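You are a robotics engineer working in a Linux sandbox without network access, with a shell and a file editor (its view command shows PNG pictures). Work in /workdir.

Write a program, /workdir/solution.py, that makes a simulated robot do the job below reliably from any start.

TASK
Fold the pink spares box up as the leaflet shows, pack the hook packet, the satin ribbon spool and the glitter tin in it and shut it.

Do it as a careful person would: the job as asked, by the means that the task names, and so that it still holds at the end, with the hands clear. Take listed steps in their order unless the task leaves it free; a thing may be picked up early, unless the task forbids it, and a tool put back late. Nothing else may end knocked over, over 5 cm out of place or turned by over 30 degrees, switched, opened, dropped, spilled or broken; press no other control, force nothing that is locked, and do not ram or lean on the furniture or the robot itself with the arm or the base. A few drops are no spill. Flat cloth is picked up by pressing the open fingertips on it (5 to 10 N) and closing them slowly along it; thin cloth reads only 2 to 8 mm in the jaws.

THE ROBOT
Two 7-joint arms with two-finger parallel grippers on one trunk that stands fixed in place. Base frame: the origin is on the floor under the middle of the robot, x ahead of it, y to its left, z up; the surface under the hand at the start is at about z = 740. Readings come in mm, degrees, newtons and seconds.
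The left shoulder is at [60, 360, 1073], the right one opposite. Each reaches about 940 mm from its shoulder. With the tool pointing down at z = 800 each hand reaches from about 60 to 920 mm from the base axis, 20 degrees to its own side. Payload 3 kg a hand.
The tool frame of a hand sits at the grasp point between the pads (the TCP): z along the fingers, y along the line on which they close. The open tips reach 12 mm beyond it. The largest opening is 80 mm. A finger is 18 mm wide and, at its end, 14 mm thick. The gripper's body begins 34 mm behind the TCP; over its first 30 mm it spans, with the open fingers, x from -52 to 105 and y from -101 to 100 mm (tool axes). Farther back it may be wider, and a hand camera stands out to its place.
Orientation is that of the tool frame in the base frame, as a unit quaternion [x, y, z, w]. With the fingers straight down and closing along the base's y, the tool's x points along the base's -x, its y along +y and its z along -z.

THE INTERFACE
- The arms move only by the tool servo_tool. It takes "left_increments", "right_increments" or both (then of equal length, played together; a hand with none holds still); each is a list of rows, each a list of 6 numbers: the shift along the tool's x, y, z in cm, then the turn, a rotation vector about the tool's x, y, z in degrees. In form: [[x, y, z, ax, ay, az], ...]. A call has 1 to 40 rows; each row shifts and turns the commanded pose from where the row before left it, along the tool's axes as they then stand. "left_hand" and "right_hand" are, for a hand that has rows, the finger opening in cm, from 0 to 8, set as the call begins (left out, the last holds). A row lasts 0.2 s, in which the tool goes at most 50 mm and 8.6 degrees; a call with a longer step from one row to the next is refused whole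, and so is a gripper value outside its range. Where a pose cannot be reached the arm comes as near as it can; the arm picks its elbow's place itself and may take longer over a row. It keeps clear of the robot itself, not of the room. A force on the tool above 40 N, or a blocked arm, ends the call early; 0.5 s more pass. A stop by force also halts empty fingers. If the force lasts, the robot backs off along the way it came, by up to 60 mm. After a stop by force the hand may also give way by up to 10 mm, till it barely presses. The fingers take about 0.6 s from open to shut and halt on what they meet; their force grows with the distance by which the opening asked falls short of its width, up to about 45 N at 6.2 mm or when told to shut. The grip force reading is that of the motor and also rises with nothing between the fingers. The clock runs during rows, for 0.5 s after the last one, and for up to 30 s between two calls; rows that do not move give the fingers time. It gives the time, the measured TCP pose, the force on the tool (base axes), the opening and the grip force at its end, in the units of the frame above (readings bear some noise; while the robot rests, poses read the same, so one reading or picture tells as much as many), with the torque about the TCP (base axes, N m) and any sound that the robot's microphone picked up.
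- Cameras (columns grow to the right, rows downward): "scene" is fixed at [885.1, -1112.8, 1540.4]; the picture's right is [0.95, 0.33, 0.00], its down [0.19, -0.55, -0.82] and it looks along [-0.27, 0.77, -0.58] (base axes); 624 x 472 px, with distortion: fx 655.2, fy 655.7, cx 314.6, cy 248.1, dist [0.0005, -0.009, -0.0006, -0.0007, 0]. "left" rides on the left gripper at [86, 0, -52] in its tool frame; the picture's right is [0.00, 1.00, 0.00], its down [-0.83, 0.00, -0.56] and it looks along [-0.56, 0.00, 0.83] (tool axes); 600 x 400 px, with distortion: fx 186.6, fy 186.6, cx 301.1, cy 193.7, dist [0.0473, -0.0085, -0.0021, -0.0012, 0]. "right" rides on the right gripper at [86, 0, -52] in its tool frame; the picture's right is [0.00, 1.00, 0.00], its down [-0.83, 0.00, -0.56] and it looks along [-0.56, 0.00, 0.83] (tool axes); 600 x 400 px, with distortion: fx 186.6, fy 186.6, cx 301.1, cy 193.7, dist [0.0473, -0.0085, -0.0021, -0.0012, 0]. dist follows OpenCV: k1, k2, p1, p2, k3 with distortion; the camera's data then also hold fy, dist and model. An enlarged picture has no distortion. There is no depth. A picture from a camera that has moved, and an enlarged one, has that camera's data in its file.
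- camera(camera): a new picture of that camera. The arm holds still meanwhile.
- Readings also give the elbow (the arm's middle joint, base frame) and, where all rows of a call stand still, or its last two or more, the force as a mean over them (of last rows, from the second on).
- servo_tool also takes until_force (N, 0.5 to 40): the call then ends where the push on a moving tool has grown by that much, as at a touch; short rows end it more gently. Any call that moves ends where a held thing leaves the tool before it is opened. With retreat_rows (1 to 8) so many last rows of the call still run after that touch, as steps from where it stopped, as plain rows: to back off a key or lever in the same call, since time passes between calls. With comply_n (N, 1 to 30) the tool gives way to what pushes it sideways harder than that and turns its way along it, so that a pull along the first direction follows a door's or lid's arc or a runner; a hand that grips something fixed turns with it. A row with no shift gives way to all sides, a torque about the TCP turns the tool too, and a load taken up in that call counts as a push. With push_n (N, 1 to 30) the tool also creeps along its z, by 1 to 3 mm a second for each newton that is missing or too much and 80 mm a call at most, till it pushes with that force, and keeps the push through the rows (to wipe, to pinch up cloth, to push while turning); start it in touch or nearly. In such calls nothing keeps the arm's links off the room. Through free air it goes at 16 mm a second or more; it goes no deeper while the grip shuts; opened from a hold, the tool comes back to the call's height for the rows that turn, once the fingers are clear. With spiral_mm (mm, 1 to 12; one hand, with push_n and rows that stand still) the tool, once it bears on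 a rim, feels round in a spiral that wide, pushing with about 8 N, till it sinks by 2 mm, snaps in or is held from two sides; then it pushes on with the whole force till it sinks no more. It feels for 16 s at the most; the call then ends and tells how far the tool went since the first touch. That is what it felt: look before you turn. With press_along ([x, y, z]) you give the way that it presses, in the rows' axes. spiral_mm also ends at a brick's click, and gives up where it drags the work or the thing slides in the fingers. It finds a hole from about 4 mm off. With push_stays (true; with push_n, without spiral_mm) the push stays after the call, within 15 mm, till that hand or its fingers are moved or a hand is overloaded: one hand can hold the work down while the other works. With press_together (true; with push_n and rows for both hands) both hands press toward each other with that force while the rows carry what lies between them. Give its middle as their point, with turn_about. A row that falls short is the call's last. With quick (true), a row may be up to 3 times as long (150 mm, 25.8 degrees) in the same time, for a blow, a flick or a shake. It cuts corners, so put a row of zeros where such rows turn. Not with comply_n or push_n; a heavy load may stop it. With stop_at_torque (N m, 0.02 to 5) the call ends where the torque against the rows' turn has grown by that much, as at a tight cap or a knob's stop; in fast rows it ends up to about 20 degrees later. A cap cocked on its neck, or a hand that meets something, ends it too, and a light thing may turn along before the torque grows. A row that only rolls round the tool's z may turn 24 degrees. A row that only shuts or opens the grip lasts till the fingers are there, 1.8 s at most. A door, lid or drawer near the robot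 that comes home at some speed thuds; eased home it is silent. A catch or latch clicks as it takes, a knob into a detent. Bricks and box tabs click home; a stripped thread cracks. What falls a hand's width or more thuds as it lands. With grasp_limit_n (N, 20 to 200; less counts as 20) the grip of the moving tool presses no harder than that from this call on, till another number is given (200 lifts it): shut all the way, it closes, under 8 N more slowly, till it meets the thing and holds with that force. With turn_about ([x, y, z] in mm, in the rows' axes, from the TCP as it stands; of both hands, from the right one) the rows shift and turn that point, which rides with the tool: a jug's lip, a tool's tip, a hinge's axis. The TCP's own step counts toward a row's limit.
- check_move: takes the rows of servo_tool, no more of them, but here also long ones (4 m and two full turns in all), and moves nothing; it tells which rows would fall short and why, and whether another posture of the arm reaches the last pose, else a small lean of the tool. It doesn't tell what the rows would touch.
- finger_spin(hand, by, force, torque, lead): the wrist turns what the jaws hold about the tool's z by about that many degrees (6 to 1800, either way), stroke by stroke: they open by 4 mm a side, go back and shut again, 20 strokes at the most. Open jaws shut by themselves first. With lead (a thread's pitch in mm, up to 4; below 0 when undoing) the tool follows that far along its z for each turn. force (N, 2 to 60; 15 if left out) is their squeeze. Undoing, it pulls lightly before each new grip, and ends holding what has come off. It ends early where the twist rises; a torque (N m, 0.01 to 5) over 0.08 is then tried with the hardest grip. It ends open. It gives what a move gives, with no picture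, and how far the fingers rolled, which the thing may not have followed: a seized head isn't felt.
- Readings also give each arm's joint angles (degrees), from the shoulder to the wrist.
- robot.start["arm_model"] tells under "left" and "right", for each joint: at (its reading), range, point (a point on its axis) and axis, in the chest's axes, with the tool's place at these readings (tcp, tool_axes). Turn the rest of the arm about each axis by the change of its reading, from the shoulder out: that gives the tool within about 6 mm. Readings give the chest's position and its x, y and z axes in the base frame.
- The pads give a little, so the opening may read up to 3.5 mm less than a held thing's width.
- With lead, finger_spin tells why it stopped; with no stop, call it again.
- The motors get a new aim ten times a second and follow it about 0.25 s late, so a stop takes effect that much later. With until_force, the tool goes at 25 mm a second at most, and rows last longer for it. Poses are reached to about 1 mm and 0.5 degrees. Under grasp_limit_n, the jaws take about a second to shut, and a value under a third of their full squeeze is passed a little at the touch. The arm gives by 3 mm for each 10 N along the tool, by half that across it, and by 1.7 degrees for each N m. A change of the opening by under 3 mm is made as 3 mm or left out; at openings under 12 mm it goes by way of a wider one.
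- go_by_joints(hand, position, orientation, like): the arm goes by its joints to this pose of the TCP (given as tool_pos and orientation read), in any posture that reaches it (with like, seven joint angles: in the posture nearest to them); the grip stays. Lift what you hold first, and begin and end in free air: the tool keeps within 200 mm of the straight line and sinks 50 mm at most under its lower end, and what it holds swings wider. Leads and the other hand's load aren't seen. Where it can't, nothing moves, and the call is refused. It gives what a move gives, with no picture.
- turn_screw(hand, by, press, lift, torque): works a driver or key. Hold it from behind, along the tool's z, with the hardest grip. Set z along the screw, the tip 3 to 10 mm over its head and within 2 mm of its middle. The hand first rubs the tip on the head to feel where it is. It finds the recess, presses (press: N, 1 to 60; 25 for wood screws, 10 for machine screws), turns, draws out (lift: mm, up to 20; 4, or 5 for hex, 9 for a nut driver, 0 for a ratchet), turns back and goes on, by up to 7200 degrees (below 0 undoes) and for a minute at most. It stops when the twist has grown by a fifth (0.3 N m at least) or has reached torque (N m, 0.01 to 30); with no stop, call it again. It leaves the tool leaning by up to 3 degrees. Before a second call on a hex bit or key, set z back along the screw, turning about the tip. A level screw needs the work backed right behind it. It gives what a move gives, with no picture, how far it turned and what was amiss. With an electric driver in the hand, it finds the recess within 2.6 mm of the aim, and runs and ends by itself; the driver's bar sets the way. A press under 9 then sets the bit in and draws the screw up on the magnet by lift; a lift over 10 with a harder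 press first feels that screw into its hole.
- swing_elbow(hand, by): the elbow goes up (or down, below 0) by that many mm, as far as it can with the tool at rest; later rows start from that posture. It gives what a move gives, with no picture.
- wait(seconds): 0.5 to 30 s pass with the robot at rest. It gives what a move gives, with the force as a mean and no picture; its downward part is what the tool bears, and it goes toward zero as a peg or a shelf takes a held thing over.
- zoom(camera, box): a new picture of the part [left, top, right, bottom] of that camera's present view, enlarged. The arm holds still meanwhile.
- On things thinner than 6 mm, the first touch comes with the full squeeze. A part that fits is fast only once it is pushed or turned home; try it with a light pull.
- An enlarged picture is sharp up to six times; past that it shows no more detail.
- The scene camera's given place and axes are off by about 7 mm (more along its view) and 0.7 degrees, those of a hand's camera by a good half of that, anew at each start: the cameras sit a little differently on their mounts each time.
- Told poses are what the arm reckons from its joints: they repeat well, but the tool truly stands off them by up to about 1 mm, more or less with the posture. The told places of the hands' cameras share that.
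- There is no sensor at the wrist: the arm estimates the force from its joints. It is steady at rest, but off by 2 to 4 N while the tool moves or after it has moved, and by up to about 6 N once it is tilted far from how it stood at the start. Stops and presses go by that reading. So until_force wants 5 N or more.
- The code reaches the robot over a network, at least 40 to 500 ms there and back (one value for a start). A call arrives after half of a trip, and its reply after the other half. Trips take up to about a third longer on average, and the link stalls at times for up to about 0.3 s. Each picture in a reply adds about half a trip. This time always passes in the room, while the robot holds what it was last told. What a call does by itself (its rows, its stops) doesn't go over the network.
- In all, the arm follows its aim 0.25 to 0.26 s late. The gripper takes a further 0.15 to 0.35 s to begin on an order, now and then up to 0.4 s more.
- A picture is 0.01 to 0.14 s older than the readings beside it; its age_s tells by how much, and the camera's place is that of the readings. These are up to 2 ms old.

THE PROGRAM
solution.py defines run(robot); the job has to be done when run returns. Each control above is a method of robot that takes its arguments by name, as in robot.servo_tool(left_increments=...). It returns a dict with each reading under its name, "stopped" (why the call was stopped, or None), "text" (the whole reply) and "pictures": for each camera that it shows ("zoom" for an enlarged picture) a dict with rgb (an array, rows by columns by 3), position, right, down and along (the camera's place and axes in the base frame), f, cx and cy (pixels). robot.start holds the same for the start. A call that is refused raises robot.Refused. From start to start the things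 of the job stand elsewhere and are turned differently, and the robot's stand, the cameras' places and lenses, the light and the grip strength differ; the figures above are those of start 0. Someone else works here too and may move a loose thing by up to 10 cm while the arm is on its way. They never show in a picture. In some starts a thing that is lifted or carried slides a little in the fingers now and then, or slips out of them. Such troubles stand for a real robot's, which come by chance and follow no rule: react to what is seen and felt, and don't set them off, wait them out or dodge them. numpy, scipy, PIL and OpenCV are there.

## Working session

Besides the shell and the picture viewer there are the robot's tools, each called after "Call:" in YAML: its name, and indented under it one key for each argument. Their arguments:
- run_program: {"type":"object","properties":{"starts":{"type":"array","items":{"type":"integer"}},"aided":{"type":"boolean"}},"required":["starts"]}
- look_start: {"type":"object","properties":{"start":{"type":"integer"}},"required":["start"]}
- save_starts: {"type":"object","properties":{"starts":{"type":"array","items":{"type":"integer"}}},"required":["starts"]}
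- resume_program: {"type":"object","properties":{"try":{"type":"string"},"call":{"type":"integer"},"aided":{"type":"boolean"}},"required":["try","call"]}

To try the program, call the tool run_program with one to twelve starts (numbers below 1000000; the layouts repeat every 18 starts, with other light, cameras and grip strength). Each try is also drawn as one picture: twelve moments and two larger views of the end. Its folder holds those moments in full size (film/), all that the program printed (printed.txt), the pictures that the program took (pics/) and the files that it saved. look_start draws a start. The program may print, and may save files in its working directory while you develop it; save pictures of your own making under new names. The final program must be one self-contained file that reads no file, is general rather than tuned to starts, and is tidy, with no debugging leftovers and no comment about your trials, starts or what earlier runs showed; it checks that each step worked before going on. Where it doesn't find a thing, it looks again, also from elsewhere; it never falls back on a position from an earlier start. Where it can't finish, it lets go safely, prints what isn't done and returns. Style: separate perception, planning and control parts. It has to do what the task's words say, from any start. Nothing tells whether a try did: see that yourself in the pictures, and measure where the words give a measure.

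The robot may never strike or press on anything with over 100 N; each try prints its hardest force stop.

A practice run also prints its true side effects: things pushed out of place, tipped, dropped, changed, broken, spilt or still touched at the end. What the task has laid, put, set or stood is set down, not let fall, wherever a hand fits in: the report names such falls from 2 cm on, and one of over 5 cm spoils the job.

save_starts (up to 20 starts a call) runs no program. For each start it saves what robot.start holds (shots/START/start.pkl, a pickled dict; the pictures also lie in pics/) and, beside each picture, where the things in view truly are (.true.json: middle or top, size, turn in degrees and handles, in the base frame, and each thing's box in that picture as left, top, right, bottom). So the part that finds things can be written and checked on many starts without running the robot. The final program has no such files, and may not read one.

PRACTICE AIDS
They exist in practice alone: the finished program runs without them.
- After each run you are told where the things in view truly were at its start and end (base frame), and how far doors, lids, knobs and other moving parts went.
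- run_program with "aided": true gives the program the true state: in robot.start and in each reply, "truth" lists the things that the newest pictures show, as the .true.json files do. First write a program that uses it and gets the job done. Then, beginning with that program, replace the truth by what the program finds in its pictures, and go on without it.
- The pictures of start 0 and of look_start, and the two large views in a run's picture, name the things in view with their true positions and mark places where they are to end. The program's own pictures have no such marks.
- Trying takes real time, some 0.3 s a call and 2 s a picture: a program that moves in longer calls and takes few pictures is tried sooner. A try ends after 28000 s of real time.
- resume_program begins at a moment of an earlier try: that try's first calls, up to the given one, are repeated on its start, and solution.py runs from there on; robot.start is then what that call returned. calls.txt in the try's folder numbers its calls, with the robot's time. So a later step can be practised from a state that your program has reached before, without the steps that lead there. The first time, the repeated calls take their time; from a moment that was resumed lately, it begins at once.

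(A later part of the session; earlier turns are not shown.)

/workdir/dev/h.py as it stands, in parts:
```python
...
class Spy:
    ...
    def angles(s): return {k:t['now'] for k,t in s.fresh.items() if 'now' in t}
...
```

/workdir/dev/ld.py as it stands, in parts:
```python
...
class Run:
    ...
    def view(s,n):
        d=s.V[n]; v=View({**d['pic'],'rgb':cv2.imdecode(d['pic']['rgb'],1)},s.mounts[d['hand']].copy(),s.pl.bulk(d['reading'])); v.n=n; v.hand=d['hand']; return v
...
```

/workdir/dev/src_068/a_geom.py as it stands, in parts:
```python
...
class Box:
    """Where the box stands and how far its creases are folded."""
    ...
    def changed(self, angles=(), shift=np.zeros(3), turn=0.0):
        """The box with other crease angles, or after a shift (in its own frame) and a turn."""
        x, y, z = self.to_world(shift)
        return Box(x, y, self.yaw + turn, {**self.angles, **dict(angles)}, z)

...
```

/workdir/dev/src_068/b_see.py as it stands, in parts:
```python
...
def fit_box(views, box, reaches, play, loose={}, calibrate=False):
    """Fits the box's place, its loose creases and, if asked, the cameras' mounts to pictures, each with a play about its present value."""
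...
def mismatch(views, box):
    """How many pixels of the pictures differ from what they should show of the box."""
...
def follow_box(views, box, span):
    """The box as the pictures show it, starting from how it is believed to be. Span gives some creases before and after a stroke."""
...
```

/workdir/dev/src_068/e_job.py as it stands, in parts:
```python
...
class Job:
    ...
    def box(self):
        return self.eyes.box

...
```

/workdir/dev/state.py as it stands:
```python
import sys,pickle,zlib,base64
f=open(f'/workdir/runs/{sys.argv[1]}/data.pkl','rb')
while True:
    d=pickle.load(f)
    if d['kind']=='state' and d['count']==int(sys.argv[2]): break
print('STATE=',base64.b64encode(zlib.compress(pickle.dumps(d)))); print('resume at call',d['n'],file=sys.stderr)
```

```bash
cd /workdir && cat dev/h.py && cat dev/cl.sh && cat mk.sh && cat dev/st2.py && grep -n "top\|inner" runs/068_start43/log.txt | head -30
```

```text
# ---- practice harness
import pickle, time, traceback, base64, zlib
np.set_printoptions(precision=1,suppress=True,linewidth=250)
NAMES={'left side':'side-','right side':'side+','left front ear':'front ear-','right front ear':'front ear+','left back ear':'back ear-','right back ear':'back ear+','front wall':'front','wall top':'top','inner wall':'inner','back wall':'back','lid':'lid','lid flap':'flap','left lid wing':'wing-','right lid wing':'wing+'}
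def short(n): return n.replace('front ear','fe').replace('back ear','be').replace('side','s').replace('wing','w')
def iv(v): return '['+' '.join(f'{x:.0f}' for x in np.ravel(v))+']'
class Spy:
    def __init__(s,robot): s.r=robot; s.start=dict(robot.start); s.Refused=robot.Refused; s.T={}; s.fresh={}; s.n=0; s.t=0; s.take(robot.start); s.t0=time.time(); s.pics={}
    def take(s,r):
        tr=r.get('truth'); s.t=r.get('time',s.t)
        if tr:
            things=tr['things'] if isinstance(tr,dict) and 'things' in tr else tr
            if isinstance(things,dict): things=[t for v in things.values() for t in (v['things'] if isinstance(v,dict) else v)]
            s.fresh={}
            for t in things:
                n=t['name'].replace('pink spares box ',''); s.T[NAMES.get(n,n)]=t; s.fresh[NAMES.get(n,n)]=t
    def angles(s): return {k:t['now'] for k,t in s.fresh.items() if 'now' in t}
    def ang(s): return ' '.join(f'{short(k)}={v:.0f}' for k,v in sorted(s.angles().items()) if abs(v)>1.5)
    def box(s,angles):
        if 'pink spares box' not in s.fresh: return None
        t=s.fresh['pink spares box']; b=Box(*t['centre'][:2],t['yaw'],{**angles,**s.angles()}); A=[];B=[]
        for n,(R,tt) in panel_frames(b.angles).items():
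            if n in s.fresh and n in('side+','side-','front','back','lid','flap') and all(q in s.fresh for q in {'lid':['back'],'flap':['back','lid']}.get(n,[])): A.append((R@PANELS[n].hinge+tt)[:2]); B.append(s.fresh[n]['pivot'][:2])
        if len(A)>=2:
            A=np.array(A+[[0,0]]);B=np.array(B+[t['centre'][:2]]); a=A-A.mean(0); c=B-B.mean(0)
            yaw=np.degrees(np.arctan2((a[:,0]*c[:,1]-a[:,1]*c[:,0]).sum(),(a*c).sum())); o=B.mean(0)-rot(Z,yaw)[:2,:2]@A.mean(0); b=Box(*o,yaw,b.angles)
        return b
    def __getattr__(s,name):
        f=getattr(s.r,name)
        def call(**k):
            s.n+=1
            try: r=f(**k)
            except s.Refused as e:
                s.say(name,'REFUSED',str(e)[:90]); raise
            s.take(r)
            if name not in('camera','zoom','check_move'):
                h=k.get('hand') or ('left' if 'left_increments' in k else 'right'); bx=s.T.get('pink spares box',{})
                odd=((r['stopped'] or '').replace('the force on the tool passed its limit','F').split('(the readings')[0][:110]+' '.join(kk[:30]+':'+str(v)[:90] for kk,v in r.items() if 'out of reach' in kk or kk=='heard'))
                print(s.n,f"{r['time']:.0f}s",name[:2],h[0],len(k.get(h+'_increments',[])),iv(s.job.box.from_world(np.array(r[h+'_tool_pos'])) if s.job.box else r[h+'_tool_pos']),'F',iv(s.job.box.R.T@r[h+'_ft_force'] if s.job.box else 0),f"w{r[h+'_grip_width']:.0f} H{np.linalg.norm(r[other(h)+'_ft_force']):.0f}",odd,'|',iv([*bx.get('centre',[0,0])[:2],bx.get('yaw',0)]),s.ang(),file=open('calls.log','a'))
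                if odd: s.say('!',h[0],odd)
            return r
        return call
    def say(s,*a):
        for f in('log.txt','calls.log'): print(f'#{s.n} {s.t:.0f}s',*a,file=open(f,'a'))
def plain(b): return None if b is None else (*b.origin[:2],b.yaw,dict(b.angles),b.origin[2])
def keep(**k): pickle.dump(k,open('data.pkl','ab'))
def wrap(cls,name):
    def deco(f):
        old=getattr(cls,name); setattr(cls,name,lambda *a,**k:f(old,*a,**k))
    return deco
def run(robot):
    spy=Spy(robot); say=spy.say
    if 'STATE' in globals(): S=pickle.loads(zlib.decompress(base64.b64decode(STATE))); spy.start={**S['start'],**spy.start}; spy.n=S['n']
    job=spy.job=Job(spy); cloud=[]; keep(kind='start',start={k:v for k,v in spy.start.items() if k not in('pictures','truth')})
    @wrap(Eyes,'view')
    def _(old,E,hand):
        r=E.hands.note(spy.camera(camera=hand)); pic=r['pictures'][hand]; v=View(pic,E.hands.mounts[hand],E.planner.bulk(E.hands.reading)); v.n=spy.n; v.truth=spy.angles(); v.true=spy.box({})
        keep(kind='view',n=spy.n,hand=hand,pic={**pic,'rgb':cv2.imencode('.jpg',pic['rgb'],[cv2.IMWRITE_JPEG_QUALITY,98,cv2.IMWRITE_JPEG_SAMPLING_FACTOR,cv2.IMWRITE_JPEG_SAMPLING_FACTOR_444])[1]},reading={k:x for k,x in E.hands.reading.items() if k[:4] in('left','righ')},true=plain(v.true),things={k:spy.fresh[k] for k in SHAPES if k in spy.fresh})
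        return v
    @wrap(Eyes,'track')
    def _(old,E,hands,creases={}):
        exp=E.box; th=dict(E.planner.room.things); views=old(E,hands,creases); [say('  thing moved',k[:4],iv(t.foot[:2]),iv(spy.T[k]['centre'])) for k,t in E.planner.room.things.items() if t is not th[k] and k in spy.T]; est=E.box; A={k:x for v in views for k,x in v.truth.items()}; tb=next((v.true for v in views if v.true),None); tb=tb and tb.changed({**exp.angles,**A})
        keep(kind='track',views=[v.n for v in views],expected=plain(exp),creases=list(creases),span=creases,true=plain(tb),seen=A,mounts=E.hands.mounts,est=plain(est))
        off=est.apart(tb) if tb else 0; bad=[k for k in set(creases)|set(A) if k in A and abs(A[k]-est.angles.get(k,0))>7]
        if creases or off>3.5 or est.apart(exp)>5: say('  see',''.join(h[0] for h in hands),f'moved {est.apart(exp):.0f} off {off:.1f} sup {spy.fit.support:.2f}',*[f"{short(k)} {est.angles.get(k,0):.0f}/{A.get(k,np.nan):.0f}" for k in list(creases)[:3]+[k for k in bad if k not in list(creases)[:3]]])
        if CHEAT and tb: E.box=(est if off<3.5 else tb).changed(tb.angles)
        return views
    @wrap(Eyes,'believe')
    def _(old,E,fit): spy.fit=fit; return old(E,fit)
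    @wrap(Eyes,'review')
    def _(old,E,creases=()):
        old(E,creases); tb=spy.box(E.box.angles); A=spy.angles(); say('  REVIEW',f'off {E.box.apart(tb) if tb else -1:.1f} sup {spy.fit.support:.2f}',*[f"{short(k)} {E.box.angles.get(k,0):.0f}/{A.get(k,np.nan):.0f}" for k in creases])
    @wrap(Eyes,'map_room')
    def _(old,E,sets,views):
        global furnish
        f=furnish
        def g(p,*a): cloud[:]=[p[np.unique(np.round(p/4),axis=0,return_index=True)[1]].astype(np.float32)]; return f(p,*a)
        furnish=g; old(E,sets,views); furnish=f; tb=spy.box({})
        say('room',len(views),f'off {E.box.apart(tb) if tb else -1:.1f}',iv([*E.box.origin[:2],E.box.yaw]),*[k[0]+iv(t.foot[:2]-spy.T.get(k,{'centre':np.zeros(3)})['centre'][:2]) for k,t in E.planner.room.things.items()],len(E.planner.room.fixtures))
        pickle.dump(({k:v for k,v in spy.start.items() if k not in('pictures','truth')},cloud[0],plain(E.box)[:3],{k:(t.foot,t.yaw) for k,t in E.planner.room.things.items()}),open('world.pkl','wb'))
    @wrap(Eyes,'spot')
    def _(old,E,views,name,middle,*a):
        ok=old(E,views,name,middle,*a); t=E.planner.room.things.get(name); say('  spot',name[:4],ok,*([iv(t.foot[:2]),iv(spy.T[name]['centre']) if name in spy.T else ''] if ok else [])); keep(kind='spot',views=[v.n for v in views],name=name,middle=middle); return ok
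    @wrap(Eyes,'in_box')
    def _(old,E,views,packed,name):
        r=old(E,views,packed,name); t=r.get(name); say('  in box',name[:4],t and iv(t.foot[:2]),iv(E.box.from_world(np.array(spy.T[name]['centre'],float))) if name in spy.T else ''); keep(kind='in_box',views=[v.n for v in views],name=name,box=plain(E.box)); return r
    @wrap(Job,'make')
    def _(old,J,stroke): say(stroke.what.upper()); return old(J,stroke)
    @wrap(Job,'follow')
    def _(old,J,c,out):
        h=J.hands.holding; ok=old(J,c,out); say(f'  {"ok" if ok else "FAILED"} {c.hand[0]} cost {c.cost:.0f}',*(['hold',iv(h.legs[0].keys[-1].p[:2]),iv(10*h.legs[0].keys[-1].R[:,0])] if h else [])); return ok
    @wrap(Hands,'travel')
    def _(old,H,hand,*a):
        ok=old(H,hand,*a)
        if not ok:
            P=H.planner; say('  NO WAY',hand,iv(P.clearance(hand,np.array([H.joints(hand),a[0]]),H.joints(other(hand)),a[1])),iv(H.joints(hand)),iv(a[0]),iv(H.joints(other(hand))))
        return ok
    @wrap(Planner,'better_place')
    def _(old,P,box,strain):
        t=time.time(); m=old(P,box,strain)
        if m or time.time()-t>15: say('MOVE',*([iv(m[0][:2]),m[1]] if m else ['none']),f'{time.time()-t:.0f}s')
        return m
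    @wrap(Planner,'transfer')
    def _(old,P,*a):
        r=old(P,*a); spy.transfer=r; return r
    @wrap(Job,'pick')
    def _(old,J,name):
        say('PICK',name); r=old(J,name); say('  ',r and (r.pick.hand,tuple(r.grip)),f'cost {spy.transfer.cost:.0f}',r and J.hands.width(r.pick.hand)); return r
    count=[0]
    def step(old,J,what):
        count[0]+=1
        if 'STATE' in globals() and count[0]<S['count']: return
        if count[0]>LAST: raise Unfinished('practice stop')
        H=J.hands; h=H.holding
        keep(kind='state',n=spy.n,count=count[0],start={k:v for k,v in spy.start.items() if k not in('pictures','truth')},mounts=J.hands.mounts,box=plain(J.box),cloud=cloud[0],flat=spy.flat,things={k:(t.foot,t.yaw) for k,t in J.planner.room.things.items()},packed={k:(t.foot,t.yaw) for k,t in J.packed.items()},layout=J.layout,aim=H.aim,holding=h and h.hand,reading={k:x for k,x in H.reading.items() if k[:4] in('left','righ')})
        print(f'#{spy.n} step {count[0]} real {time.time()-spy.t0:.0f}',file=open('calls.log','a')); return old(J,what)
    wrap(Job,'do')(step); wrap(Job,'pack')(step)
    @wrap(Eyes,'survey')
    def _(old,E):
        if 'STATE' not in globals():
            ok=old(E); spy.flat=(plain(E.box),{k:(t.foot,t.yaw) for k,t in E.planner.room.things.items()}) if ok else None; return ok
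        J=job; E.hands.mounts={k:np.append(m,[0,0])[:8] for k,m in S['mounts'].items()}; E.box=Box(*S['box']); cloud[:]=[S['cloud']]; spy.flat=S['flat']; T=lambda d:{k:Thing(k,*v) for k,v in d.items()}
        J.planner.room=furnish(S['cloud'].astype(float),Box(*S['flat'][0]),T(S['flat'][1])); J.planner.room.things=T(S['things']); J.packed=T(S['packed']); J.layout=S['layout']; J.hands.aim=S['aim']; J.hands.reading={**S['reading'],**J.hands.reading}
        if S['holding']: J.hands.holding=Choice(0,S['holding'],[Leg([Key(np.zeros(3),np.eye(3),{})],0,{'hold':20})],J.hands.joints(S['holding'])[None]); J.hands.let_go(J.box)
        return True
    try: job.run(); say('DONE',spy.ang())
    except (Unfinished,robot.Refused) as e: say('UNFINISHED',e); print('unfinished',e)
    except Exception: say('CRASH',traceback.format_exc()[-900:])
    job.withdraw(); say('end real',round(time.time()-spy.t0))
# cl.sh RUN from to [drop-regex]
grep -v '^#' runs/$1/calls.log | awk -v a=$2 -v b=$3 '$1>=a&&$1<=b' | sed -E -e "s/(${4:-be|s})[+-]=[-0-9]* *//g" -e 's/stopped in row/SIR/; s/\((right|left) hand\)//; s/ [0-9]+s / /; s/ se / /; s/  \| / /' | cut -c1-130
#!/bin/bash
# ./mk.sh CHEAT [LAST] [run_dir step]: practice build
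cd /workdir; { cat src/[a-e]_*.py; echo "CHEAT=${1:-0}; LAST=${2:-99}"; [ -n "$3" ] && python3 dev/state.py $3 $4; cat dev/h.py $EXTRA; } > solution.py; python3 -m py_compile solution.py
import re,glob,sys
for f in sorted(glob.glob(f'/workdir/runs/{sys.argv[1]}*/calls.log')):
    L=open(f).read().split('\n')
    for i,l in enumerate(L):
        if 'ROLL THE' in l:
            seg=[]
            for m in L[i+1:]:
                seg.append(m)
                if m.startswith('#') and ('  ok' in m or 'FAILED' in m): break
            c=[m for m in seg if not m.startswith('#')]
            j=[k for k,m in enumerate(c) if m.split()[2]=='wa']
            if not j: continue
            def g(m,k): 
                a=re.search(' '+re.escape(k)+r'=(-?\d+)',m); return a.group(1) if a else '?'
            pos=lambda m:[x.split() for x in re.findall(r'\[([^\]]*)\]',m)[:2]]
            c=c[j[0]:]
            print(f[14:25],c[0].split()[3],'x',pos(c[0])[0][0],'fe',g(c[0],'fe+'),g(c[0],'fe-'),*[f"{g(m,'top')}/{g(m,'inner')}({pos(m)[0][1]},{pos(m)[0][2]};{pos(m)[1][2]})" for m in c[:8]],'n',len(c),'click' if any('click' in m for m in c) else '<<<<')
19:#149 289s ! r stopped in row 2 (right hand): F at 40 N 
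23:#189 367s ! r stopped in row 5 (left hand): F at 40 N 
24:#192 371s ! r stopped in row 6 (left hand): F at 40 N 
26:#197 375s   see lr moved 14 off 0.5 sup 0.88 inner 0/0 top 0/1 front 1/1
27:#207 392s   REVIEW off 1.0 sup 0.94 inner 0/nan top 0/1 front 1/1
30:#227 440s   see lr moved 5 off 1.6 sup 0.89 inner 78/80 top 6/1 front 2/3
35:#258 494s ! r stopped in row 2 (right hand): the held thing left the tool; the commanded pose is now the measured one
36:#259 495s ! r stopped in row 2 (right hand): the held thing left the tool; the commanded pose is now the measured one
37:#269 513s ! r stopped in row 2 (right hand): F at 40 N 
40:#278 526s   see lr moved 3 off 1.0 sup 0.96 front 90/89 top 82/88 inner 97/91
42:#282 534s ! l stopped in row 2 (left hand): F at 40 N 
68:#465 895s ! l stopped in row 2 (left hand): F at 40 N 
72:#490 944s ! r stopped in row 2 (right hand): F at 40 N 
96:#607 1162s DONE back=88 be-=90 flap=87 front=90 fe+=90 fe-=90 inner=95 lid=93 s-=89 top=84 w-=90
```

```bash
cd /workdir && export OMP_NUM_THREADS=1 && cd dev && python st2.py '068' 2>&1 | tail -40; cat ed.py; cat s5.py
```

```text
068_start19 r x -49 fe 90 90 3/99(-57,59;-2) 3/119(-59,52;-2) 7/133(-60,47;2) 22/131(-60,42;8) 43/125(-61,35;11) 54/122(-64,33;6) 58/121(-64,30;11) 59/120(-64,24;10) n 14 click
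068_start20 r x 51 fe 89 89 4/101(102,15;24) 5/117(-59,52;3) 11/128(-60,47;1) 11/128(-60,47;5) 20/128(-60,45;16) 40/124(-62,39;26) 54/122(-64,34;16) 56/121(-64,32;19) n 16 click
068_start23 r x -47 fe 89 89 3/101(-59,59;3) 5/119(-60,52;1) 7/134(-61,46;3) 24/132(-62,42;10) 43/126(-62,33;0) 43/126(-62,33;8) 53/123(-64,32;4) 57/121(-65,31;14) n 14 click
068_start31 r x -23 fe 89 89 3/102(-58,59;1) 5/120(-60,52;3) 7/133(-59,45;2) 23/132(-60,41;8) 40/127(-60,31;6) 51/124(-62,30;2) 56/122(-63,28;12) 59/120(-63,23;13) n 12 click
068_start36 r x -24 fe 89 89 4/103(-58,58;1) 6/120(-60,52;2) 8/132(-59,46;2) 17/137(-59,39;8) 38/129(-60,31;8) 49/125(-62,30;5) 55/122(-63,27;10) 58/121(-63,23;16) n 12 click
068_start39 r x -24 fe 89 89 4/102(-59,59;3) 6/118(-60,52;5) 8/135(-60,46;5) 24/133(-60,39;2) 27/133(-61,38;6) 41/128(-61,30;7) 54/123(-64,28;-1) 58/121(-64,26;8) n 13 click
068_start43 r x -47 fe 90 90 3/99(-57,59;-1) 5/118(-59,51;0) 9/130(-59,46;2) 26/128(-60,41;6) 48/122(-61,31;2) 49/121(-62,30;-0) 49/122(-62,30;4) 58/122(-64,30;1) n 23 click
068_start45 r x -24 fe 89 89 3/101(-58,59;3) 5/118(-60,52;4) 7/134(-61,45;3) 20/134(-60,41;10) 44/126(-62,32;9) 52/123(-64,31;6) 56/122(-64,28;14) 59/120(-64,23;16) n 12 click
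068_start46 r x -25 fe 90 90 3/100(-58,59;2) 5/119(-59,52;0) 7/132(-60,46;3) 22/132(-60,40;7) 43/125(-62,32;8) 52/123(-63,31;3) 57/122(-64,30;14) 59/120(-65,24;13) n 13 click
068_start53 r x -26 fe 89 89 4/99(-57,59;3) 6/115(-59,53;3) 12/122(-60,50;5) 12/127(-60,48;9) 25/126(-60,43;15) 45/123(-61,31;9) 54/122(-63,29;3) 57/121(-63,27;10) n 13 click
def sub(path,old,new):
    s=open(path).read(); assert s.count(old)==1,(path,s.count(old),old[:70]); open(path,'w').write(s.replace(old,new))
def between(path,a,b,new):
    s=open(path).read(); i=s.index(a); j=s.index(b,i); open(path,'w').write(s[:i]+new+s[j:])
g,see,w,c,d,e,h=['/workdir/'+p for p in('src/a_geom.py','src/b_see.py','src/b_world.py','src/c_plan.py','src/d_ctrl.py','src/e_job.py','dev/h.py')]
"""offline plan check on surveyed rooms: python3 dev/s5.py N.."""
exec(open('/workdir/dev/ld.py').read())
LOUD=int(os.environ.get('LOUD',99))
def walk(n):
    pl,b=world(n); out=[]; t=time.time()
    def step(S):
        nonlocal b
        S=list(itertools.dropwhile(lambda s:s.done(b),S))
        t0=time.time(); m=pl.better_place(b,lambda bb,lim:pl.strain(bb,S,lim))
        if m: b=b.changed(shift=m[0],turn=m[1]); out.append(f'MOVE{m[0][:2].round()}{m[1]}({m[2].cost:.0f})')
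        for s in S:
            p=pl.pair(b,s.ways(b.angles),s.holds); out.append(f"{s.creases[0].replace('front ear','fe').replace('back ear','be').replace('side','s').replace('wing','w') if s is S[0] else ''}:{p.cost:.0f}{p.work.hand[0] if p.work else ''}"+(explain(pl,b,p) if p.cost>LOUD and p.work else '')); b=b.changed(s.leaves)
        if time.time()-t0>15: out.append(f'[{time.time()-t0:.0f}s]')
    for S in folding_steps(): step(S)
    packed={}; lay=0
    for k in SHAPES:
        r=pl.transfer(b,pl.room.things[k],packed,lay)
        if r.cost>22:
            m=pl.better_spot(b,pl.room.things[k],packed,lay)
            if m: out.append(f'FETCH{m[0][:2].round()}({m[1].cost:.0f})'); pl.room.things[k].foot=pl.room.things[k].foot+m[0]; r=pl.transfer(b,pl.room.things[k],packed,lay)
        if r.grip is None: out.append(k+' NO SLOT'); continue
        c,g,pick,slots=r; lay=g.across if k==PACKET else lay; packed[k]=slots[0][1]; del pl.room.things[k]
        out.append(f'{k[:4]}:{pick.cost:.0f}+{c-pick.cost:.0f}{pick.hand[0]}/{g.across},{g.lean},s{slots[0][0]:.0f}')
    step(SHUT); print(n,*out,f'{time.time()-t:.0f}s',flush=True)
if __name__=='__main__':
    for n in sys.argv[1:]: walk(n)
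```

```bash
cd /workdir && sh dev/cl.sh 068_start43 245 280 | cut -c1-150; echo; grep -n "ROLL\|MOVE" runs/068_start46/log.txt; a=$(grep "ROLL THE" runs/068_start46/log.txt | head -1 | sed 's/#\([0-9]*\).*/\1/'); sh dev/cl.sh 068_start46 $((a+14)) $((a+40))
```

```text
246 r 1 [-48 -103 131] F [-0 2 -2] w80 H24 [656 -59 66] front=20 fe+=81 fe-=84 inner=81 
247 r 4 [-47 -102 42] F [-0 2 -1] w80 H25 [656 -59 66] front=20 fe+=81 fe-=84 inner=81 
248 r 14 [-47 -46 83] F [-2 -0 -2] w80 H25 [656 -59 66] back=2 front=86 fe+=89 fe-=89 inner=81 
249 r 1 [-47 -51 80] F [-1 1 -2] w66 H24 [656 -59 66] back=2 front=85 fe+=89 fe-=89 inner=81 
250 r 1 [-47 -56 76] F [0 -0 -4] w56 H24 [656 -59 66] back=2 front=85 fe+=89 fe-=89 inner=81 
251 r 1 [-47 -61 74] F [-1 1 -2] w47 H24 [656 -59 66] back=2 front=84 fe+=89 fe-=89 inner=81 
252 r 1 [-47 -64 70] F [1 1 -3] w36 H24 [656 -59 66] back=2 front=85 fe+=89 fe-=89 inner=81 
253 r 5 [-47 -57 59] F [-0 1 -1] w36 H22 [656 -59 66] front=89 fe+=90 fe-=90 inner=99 top=3
254 wa r 0 [-47 -57 59] F [-0 2 -1] w36 H23 [656 -59 66] front=89 fe+=90 fe-=90 inner=99 top=3
255 r 2 [-46 -59 51] F [-3 1 0] w30 H23 [656 -59 66] front=88 fe+=89 fe-=89 inner=118 top=5
256 r 2 [-46 -59 46] F [-2 5 2] w25 H25 [656 -59 66] front=90 fe+=90 fe-=90 inner=130 top=9
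257 r 2 [-46 -60 41] F [-3 6 6] w19 H25 [656 -59 66] front=90 fe+=90 fe-=90 inner=128 top=26
258 r 2 [-46 -61 31] F [-2 3 2] w15 H26 SIR 2 : the held thing left the tool; the commanded pose is now the measured one | [656 -5
259 r 2 [-46 -62 30] F [1 1 -0] w14 H26 SIR 2 : the held thing left the tool; the commanded pose is now the measured one | [656 -5
260 r 3 [-46 -62 30] F [-2 2 4] w14 H26 [656 -59 66] front=90 fe+=90 fe-=90 inner=122 top=49
261 r 4 [-47 -64 30] F [1 -3 1] w9 H26 [656 -59 66] front=91 fe+=90 fe-=90 inner=122 top=58
262 r 2 [-47 -64 30] F [-3 1 14] w9 H25 [656 -59 66] front=90 fe+=90 fe-=90 inner=120 top=59
263 r 2 [-47 -64 28] F [-6 3 22] w9 H22 [656 -59 66] front=90 fe+=90 fe-=90 inner=120 top=60
264 r 2 [-46 -64 25] F [-6 3 22] w9 H25 [656 -59 66] front=90 fe+=90 fe-=90 inner=119 top=60
265 r 8 [-45 -64 23] F [-7 3 25] w9 H25 [656 -59 66] front=90 fe+=90 fe-=90 inner=119 top=61
266 r 8 [-45 -64 22] F [-9 6 30] w9 H24 [656 -59 66] front=90 fe+=90 fe-=90 inner=118 top=62
267 r 8 [-45 -64 22] F [-10 7 32] w10 H25 [656 -59 66] front=90 fe+=90 fe-=90 inner=116 top=63
268 r 8 [-45 -65 22] F [-5 2 30] w15 H24 [656 -59 66] front=90 fe+=90 fe-=90 inner=109 top=69
269 r 8 [-45 -65 22] F [-3 2 3] w10 H3 SIR 2 : F at 40 N [657 -60 66] front=90 fe+=90 fe-=90 inner=110 top=70
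270 l 4 [52 98 15] F [1 12 24] w80 H3 [657 -60 66] front=90 fe+=90 fe-=90 inner=115 top=64
271 l 3 [52 98 15] F [0 -0 22] w80 H4 [657 -60 66] front=90 fe+=90 fe-=90 inner=115 top=64
272 r 9 [-45 -65 22] F [-7 2 35] w10 H23 [657 -60 66] front=90 fe+=90 fe-=90 inner=114 top=66
273 r 8 [-45 -65 22] F [-7 2 35] w10 H23 [657 -60 66] front=90 fe+=90 fe-=90 inner=113 top=67
274 r 8 [-45 -64 19] F [-5 1 30] w14 H24 heard:click, click | [657 -60 66] front=90 fe+=90 fe-=90 inner=91 top=90
275 r 1 [-45 -63 19] F [-3 4 21] w34 H24 [657 -60 66] front=90 fe+=90 fe-=90 inner=91 top=90
276 r 4 [-49 -60 126] F [-1 3 -1] w34 H24 [657 -60 66] front=89 fe+=90 fe-=90 inner=91 top=88
279 r 10 [-289 66 330] F [0 2 -1] w34 H25 [657 -60 66] fe+=90 inner=91 
280 go r 0 [-289 67 338] F [-2 2 -1] w34 H25 [657 -60 66] fe+=90 inner=91 

28:#200 453s ROLL THE INNER WALL IN
38:#271 611s MOVE [-40 0] 0 5s
43:#304 681s MOVE [85 0] 0 11s
48:#339 764s MOVE [-60 -60] 0 12s
214 r 2 [-24 -59 52] F [-1 -6 0] w28 H26 [589 -164 75] front=90 fe+=90 fe-=90 inner=119 top=5
215 r 2 [-24 -60 46] F [-2 -1 3] w24 H25 [589 -164 75] front=90 fe+=90 fe-=90 inner=132 top=7
216 r 2 [-24 -60 40] F [-1 2 7] w20 H25 [590 -164 75] front=90 fe+=90 fe-=90 inner=132 top=22
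217 r 2 [-24 -62 32] F [-0 -2 8] w15 H25 [590 -164 75] front=90 fe+=90 fe-=90 inner=125 top=43
218 r 4 [-24 -63 31] F [1 -7 3] w11 H25 [590 -164 75] front=91 fe+=90 fe-=90 inner=123 top=52
219 r 2 [-24 -64 30] F [-1 -5 14] w10 H25 [590 -164 75] front=90 fe+=90 fe-=90 inner=122 top=57
220 r 2 [-24 -65 24] F [-0 -7 13] w9 H25 [590 -164 75] front=90 fe+=90 fe-=90 inner=120 top=59
221 r 2 [-24 -65 23] F [-3 -4 24] w9 H24 [590 -164 75] front=90 fe+=90 fe-=90 inner=118 top=61
222 r 8 [-24 -65 22] F [-5 0 28] w10 H24 [590 -164 75] front=90 fe+=90 fe-=90 inner=109 top=71
223 r 8 [-24 -64 21] F [-6 1 30] w10 H24 heard:click, click | [590 -164 75] front=90 fe+=90 fe-=90 inner=101 top=80
224 r 1 [-24 -64 21] F [-3 -1 21] w34 H24 [590 -164 75] front=90 fe+=90 fe-=90 inner=101 top=80
225 r 4 [-24 -59 128] F [-2 -1 -1] w34 H25 [590 -164 75] front=90 fe+=90 fe-=90 inner=101 top=78
228 r 8 [-160 71 318] F [-0 -0 -1] w34 H25 [590 -164 75] fe+=90 inner=101 
229 go r 0 [-161 70 326] F [0 -1 0] w34 H25 [590 -164 75] fe+=90 inner=101 
230 r 3 [-175 108 347] F [1 -0 0] w34 H24 [590 -164 75] fe+=90 inner=101 
231 l 6 [67 103 129] F [-0 0 -0] w80 H1 [589 -162 75] front=90 fe+=90 inner=101 top=78
232 l 12 [-38 234 136] F [0 2 -2] w80 H1 [589 -162 75] inner=101 top=78
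233 go l 0 [-39 233 135] F [-2 1 -2] w80 H1 [589 -162 75] inner=101 top=78
234 l 2 [-45 244 137] F [-0 1 -4] w80 H1 [589 -162 75] inner=101 top=78
236 l 1 [-47 245 137] F [-1 2 -4] w50 H0 [589 -162 75] inner=101 top=78
237 l 8 [-46 210 18] F [-0 2 -1] w50 H2 [589 -162 75] fe-=90 inner=101 
238 l 4 [-46 209 18] F [8 6 27] w50 H2 [589 -163 75] fe-=90 inner=101 
239 l 3 [-46 209 18] F [4 4 28] w50 H2 [589 -163 75] fe-=90 inner=101 
240 go r 0 [-177 107 347] F [-1 -2 -1] w34 H29 [589 -163 75] fe-=90 inner=101 
```

```bash
cd /workdir && sed -n 36,100p runs/068_start46/log.txt | cut -c1-150; grep "step" runs/068_start46/calls.log | tr '\n' ';'; cat dev/ld.py | head -60
```

```text
#269 611s   ok r cost 0 hold [42 212] [7 7 -3]
#271 611s   see lr moved 2 off 0.8 sup 0.78 be- 86/85
#271 611s MOVE [-40 0] 0 5s
#282 639s   ok r cost 0
#283 639s PRISE UP THE WING+
#302 681s   ok l cost 6 hold [-42 189] [4 7 6]
#304 681s   see lr moved 2 off 1.7 sup 0.89 w+ 22/22
#304 681s MOVE [85 0] 0 11s
#316 720s   ok r cost 0
#317 720s PRISE UP THE WING-
#337 764s   ok r cost 2 hold [41 149] [-7 -4 5]
#339 764s   see lr moved 2 off 0.5 sup 0.86 w- 21/21 inner 97/105
#339 764s MOVE [-60 -60] 0 12s
#353 807s   ok r cost 0
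#354 807s PRISE UP THE FLAP
#375 854s   ok r cost 5 hold [41 149] [7 -7 -3]
#377 854s   see lr moved 7 off 0.6 sup 0.86 flap 22/22 inner 97/77
#377 854s FOLD THE FLAP OVER
#397 906s   ok l cost 1 hold [-44 171] [0 9 5]
#399 906s   see lr moved 1 off 1.5 sup 0.83 flap 59/58 inner 97/77
#399 906s FOLD THE WING- OVER
#415 941s   see r moved 20 off 21.0 sup 0.71 inner 97/77
#425 960s   REVIEW off 0.3 sup 0.73
#425 960s FOLD THE WING- OVER
#437 984s   see r moved 19 off 19.2 sup 0.69 inner 97/77 flap 76/58
#439 990s FOLD THE WING- OVER
#443 996s   see l moved 21 off 2.4 sup 0.90 inner 97/77
#451 1011s   REVIEW off 0.6 sup 0.74
#465 1050s   ok r cost 4 hold [38 152] [8 -5 -3]
#467 1050s   see lr moved 0 off 1.0 sup 0.90 w- 93/92 inner 97/77
#467 1050s FOLD THE WING+ OVER
#484 1086s   see l moved 21 off 22.1 sup 0.72 inner 97/77
#497 1114s   REVIEW off 0.8 sup 0.76
#497 1114s FOLD THE WING+ OVER
#506 1131s   see l moved 21 off 22.0 sup 0.72 inner 97/77 flap 73/58
#519 1160s   REVIEW off 0.6 sup 0.75
#519 1160s FOLD THE WING+ OVER
#528 1179s   see l moved 22 off 22.6 sup 0.71 inner 97/77
#541 1206s   REVIEW off 0.6 sup 0.75
#541 1206s FOLD THE WING+ OVER
#550 1225s   see l moved 21 off 22.1 sup 0.72 inner 97/77 flap 72/58
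#563 1253s   REVIEW off 0.3 sup 0.75
#563 1253s FOLD THE WING+ OVER
#572 1271s   see l moved 21 off 21.8 sup 0.71 inner 97/77
#587 1301s   REVIEW off 0.8 sup 0.72
#587 1301s FOLD THE WING+ OVER
#596 1319s   see l moved 20 off 20.7 sup 0.71 inner 97/77 flap 74/58
#600 1328s ! r stopped in row 2 (right hand): F at 40 N 
#601 1330s FOLD THE WING+ OVER
#604 1336s   see r moved 21 off 0.9 sup 0.80 inner 97/77
#615 1356s   REVIEW off 0.5 sup 0.75
#624 1373s   see l moved 22 off 22.5 sup 0.73 inner 97/77 flap 78/58
#637 1402s   REVIEW off 0.6 sup 0.73
#637 1402s UNFINISHED could not fold the wing+ over
#638 1405s end real 2227
#45 step 1 real 194;#65 step 2 real 281;#102 step 3 real 417;#125 step 4 real 487;#150 step 5 real 595;#163 step 6 real 671;#227 step 7 real 904;#251 step 8 real 1014;#271 step 9 real 1117;#304 step 10 real 1246;#339 step 11 real 1385;#399 step 12 real 1607;#467 step 13 real 1801;"""helpers for offline work on a run's data.pkl"""
import sys,pickle,time,os
exec(''.join(open(f'/workdir/src/{f}').read() for f in('a_geom.py','b_see.py','b_world.py','c_plan.py')))
np.set_printoptions(precision=1,suppress=True,linewidth=200)
def load(run):
    f=open(f'/workdir/runs/{run}/data.pkl','rb'); D=[]
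    while True:
        try: D.append(pickle.load(f))
        except EOFError: return D
def world(n):
    st,P,b,th=pickle.load(open(f'/workdir/dev/worlds/{n}.pkl','rb')); b=Box(*b); pl=Planner(st); pl.room=furnish(P,b,{k:Thing(k,*v) for k,v in th.items()}); return pl,b
def parts(pl,b,c,states=None):
    arm=pl.arms[c.hand]; B=arm.balls(c.postures); keys=[k for l in c.legs for k in l.keys]; n=len(HAND_RADII)
    card=min((distance_to_card(b.from_world(x[:n]),k.angles or b.angles)-HAND_RADII).min() for x,k in zip(B,keys)); m=np.minimum(c.postures-arm.low,arm.high-c.postures).min(0)
    R=keys[min(5,len(keys)-1)].R
    return f'{c.hand[0]}{c.cost:.0f} card{card:.0f} tab{(B[...,2]-ARM_RADII).min()-740:.0f} mar{arm.margin(c.postures).min():.0f}j{m.argmin()+1} room{min((pl.room.distance(B)-ARM_RADII).min(),99):.0f} z{(-10*R[:2,2]).round()}'
def explain(pl,b,p):
    if p.work is None: return 'none'
    A,B=pl.arms[p.work.hand].balls(p.work.postures),pl.arms[p.hold.hand].balls(p.hold.postures[-1:])[0]
    G=(np.linalg.norm(A[:,:,None]-B,axis=-1)-KEEP_APART); k,i,j=np.unravel_index(G.argmin(),G.shape)
    return f'{p.cost:.0f}<gap{G.min():.0f}@{k}:{i},{j} W {parts(pl,b,p.work)} H {parts(pl,b,p.hold)} {p.hold.legs[0].keys[-1].p[:2].round()}>'
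def empty():
    pl,b=world(0); pl.room=Room([Block(vec(5000,0,0),np.eye(3),(1,1,1))],np.array([(-2000,-2000),(2000,-2000),(2000,2000),(-2000,2000.)])); return pl
def stroke_at(what):
    ang={}
    for S in folding_steps()+[SHUT]:
        for s in S:
            if s.what==what: return s,ang
            ang={**ang,**s.leaves}
class Run:
    def __init__(s,name):
        s.name=name; s.D=load(name); s.pl=Planner(s.D[0]['start']); s.V={d['n']:d for d in s.D if d['kind']=='view'}; s.tracks=[d for d in s.D if d['kind']=='track']
        s.mounts=pickle.load(open(f'/tmp/own_{name}.pkl','rb')) if name<'066' and os.path.exists(f'/tmp/own_{name}.pkl') else s.tracks[0]['mounts']; s.mounts={h:np.append(m,[0,0])[:8] for h,m in s.mounts.items()}; s.states=[d for d in s.D if d['kind']=='state']
    def view(s,n):
        d=s.V[n]; v=View({**d['pic'],'rgb':cv2.imdecode(d['pic']['rgb'],1)},s.mounts[d['hand']].copy(),s.pl.bulk(d['reading'])); v.n=n; v.hand=d['hand']; return v
    def room(s):
        S=s.states[0]; return furnish(S['cloud'].astype(float),Box(*S['flat'][0]),{k:Thing(k,*v) for k,v in S['flat'][1].items()})
def wire(v,b,im=None,col=(0,255,0)):
    im=v.rgb.clip(0,255).astype(np.uint8).copy() if im is None else im; pos,ax=v.camera()
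    for n,(R,t) in world_frames(b).items():
        P=PANELS[n].outline@R.T+t
        for a,c in zip(P,np.roll(P,-1,0)):
            if min((a-pos)@ax[:,2],(c-pos)@ax[:,2])>8: cv2.line(im,*[tuple(np.round(v.project(p)*16).astype(int).tolist()) for p in(a,c)],col,1,cv2.LINE_AA,4)
    return im
def sheet(ims,cols,scale=1,labels=None,path='/workdir/dev/m.png'):
    ims=[cv2.resize(np.ascontiguousarray((i if i.ndim==3 else np.dstack([i*255]*3)).clip(0,255).astype(np.uint8)),None,fx=scale,fy=scale,interpolation=cv2.INTER_AREA) for i in ims]
    for i,l in zip(ims,labels or []): cv2.putText(i,str(l),(4,14),0,.45,(255,255,0),1,cv2.LINE_AA)
    ims+=[ims[0]*0]*(-len(ims)%cols); cv2.imwrite(path,np.vstack([np.hstack(ims[i:i+cols]) for i in range(0,len(ims),cols)])[...,::-1])
```

```bash
cd /workdir/dev && export OMP_NUM_THREADS=1 OPENBLAS_NUM_THREADS=1 && cat > sp.py <<'E'
exec(open('/workdir/dev/ld.py').read())
SPRUNG={'front':52,'top':40,'inner':78}
def test(r,ns,b):
    V=[r.view(n) for n in ns]; fit=follow_box(V,b,{})
    sp=fit_box(V,fit.box.changed(SPRUNG),(12,6,3),8,dict.fromkeys(SPRUNG,10))
    return f"{ns} {mismatch(V,fit.box):.0f} {mismatch(V,sp.box):.0f} sup {fit.support:.2f} {sp.support:.2f} "+' '.join(f'{sp.box.angles[k]:.0f}' for k in SPRUNG)
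r=Run('068_start46'); tr={n for t in r.tracks for n in t['views']}
rev=[n for n in r.V if n>380 and n not in tr]; print(rev)
for a,c in zip(rev[::2],rev[1::2]):
    t=[t for t in r.tracks if t['views'][-1]<a][-1]; print('rev',test(r,[a,c],Box(*t['est'])))
for name in('068_start46','068_start45'):
  r=Run(name)
  for t in r.tracks:
    if t['creases'] and t['expected'][3].get('front',0)>80: print(name[-2:],test(r,t['views'],Box(*t['est'])))
E
python sp.py
```

```text
[421, 425, 447, 451, 492, 497, 514, 519, 536, 541, 558, 563, 583, 587, 608, 615, 632, 637]
rev [421, 425] 9747 4730 sup 0.72 0.89 52 46 74
rev [447, 451] 8935 4078 sup 0.74 0.80 52 44 75
rev [492, 497] 9777 4754 sup 0.76 0.91 52 45 75
rev [514, 519] 9461 4446 sup 0.76 0.92 51 47 73
rev [536, 541] 9634 4541 sup 0.76 0.88 51 46 74
rev [558, 563] 9611 4412 sup 0.74 0.89 51 45 75
rev [583, 587] 9556 4471 sup 0.75 0.86 51 46 74
rev [608, 615] 9385 4463 sup 0.75 0.85 52 44 75
rev [632, 637] 9400 4251 sup 0.72 0.87 51 45 75
46 [226, 227] 9114 13994 sup 0.75 0.45 54 39 77
46 [250, 251] 5986 12768 sup 0.75 0.58 52 41 79
46 [270, 271] 8542 9685 sup 0.78 0.66 110 30 64
46 [303, 304] 1903 1903 sup 0.89 0.89 52 40 78
46 [338, 339] 2276 2413 sup 0.86 0.72 50 40 78
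46 [376, 377] 1260 1136 sup 0.86 0.85 53 41 79
46 [398, 399] 4122 4133 sup 0.82 0.82 52 40 78
46 [466, 467] 1549 1581 sup 0.90 0.90 52 40 78
45 [222, 223] 1356 6415 sup 0.78 0.48 54 40 78
45 [242, 243] 246 272 sup 0.93 0.91 90 43 69
45 [265, 266] 656 3928 sup 0.87 0.62 63 40 78
45 [293, 294] 10586 10670 sup 0.90 0.82 53 41 79
45 [322, 323] 572 572 sup 0.87 0.87 52 40 78
45 [347, 348] 4108 4108 sup 0.90 0.90 52 40 78
45 [356, 357] 8059 8057 sup 0.85 0.84 52 40 78
45 [381, 382] 457 1147 sup 0.95 0.70 80 40 78
45 [400, 401] 2290 2311 sup 0.86 0.85 52 40 78
45 [423, 424] 10799 29035 sup 0.88 0.59 23 40 78
45 [443, 444] 11853 12115 sup 0.95 0.88 98 45 58
45 [525, 526] 13642 15173 sup 0.71 0.57 75 40 77
```

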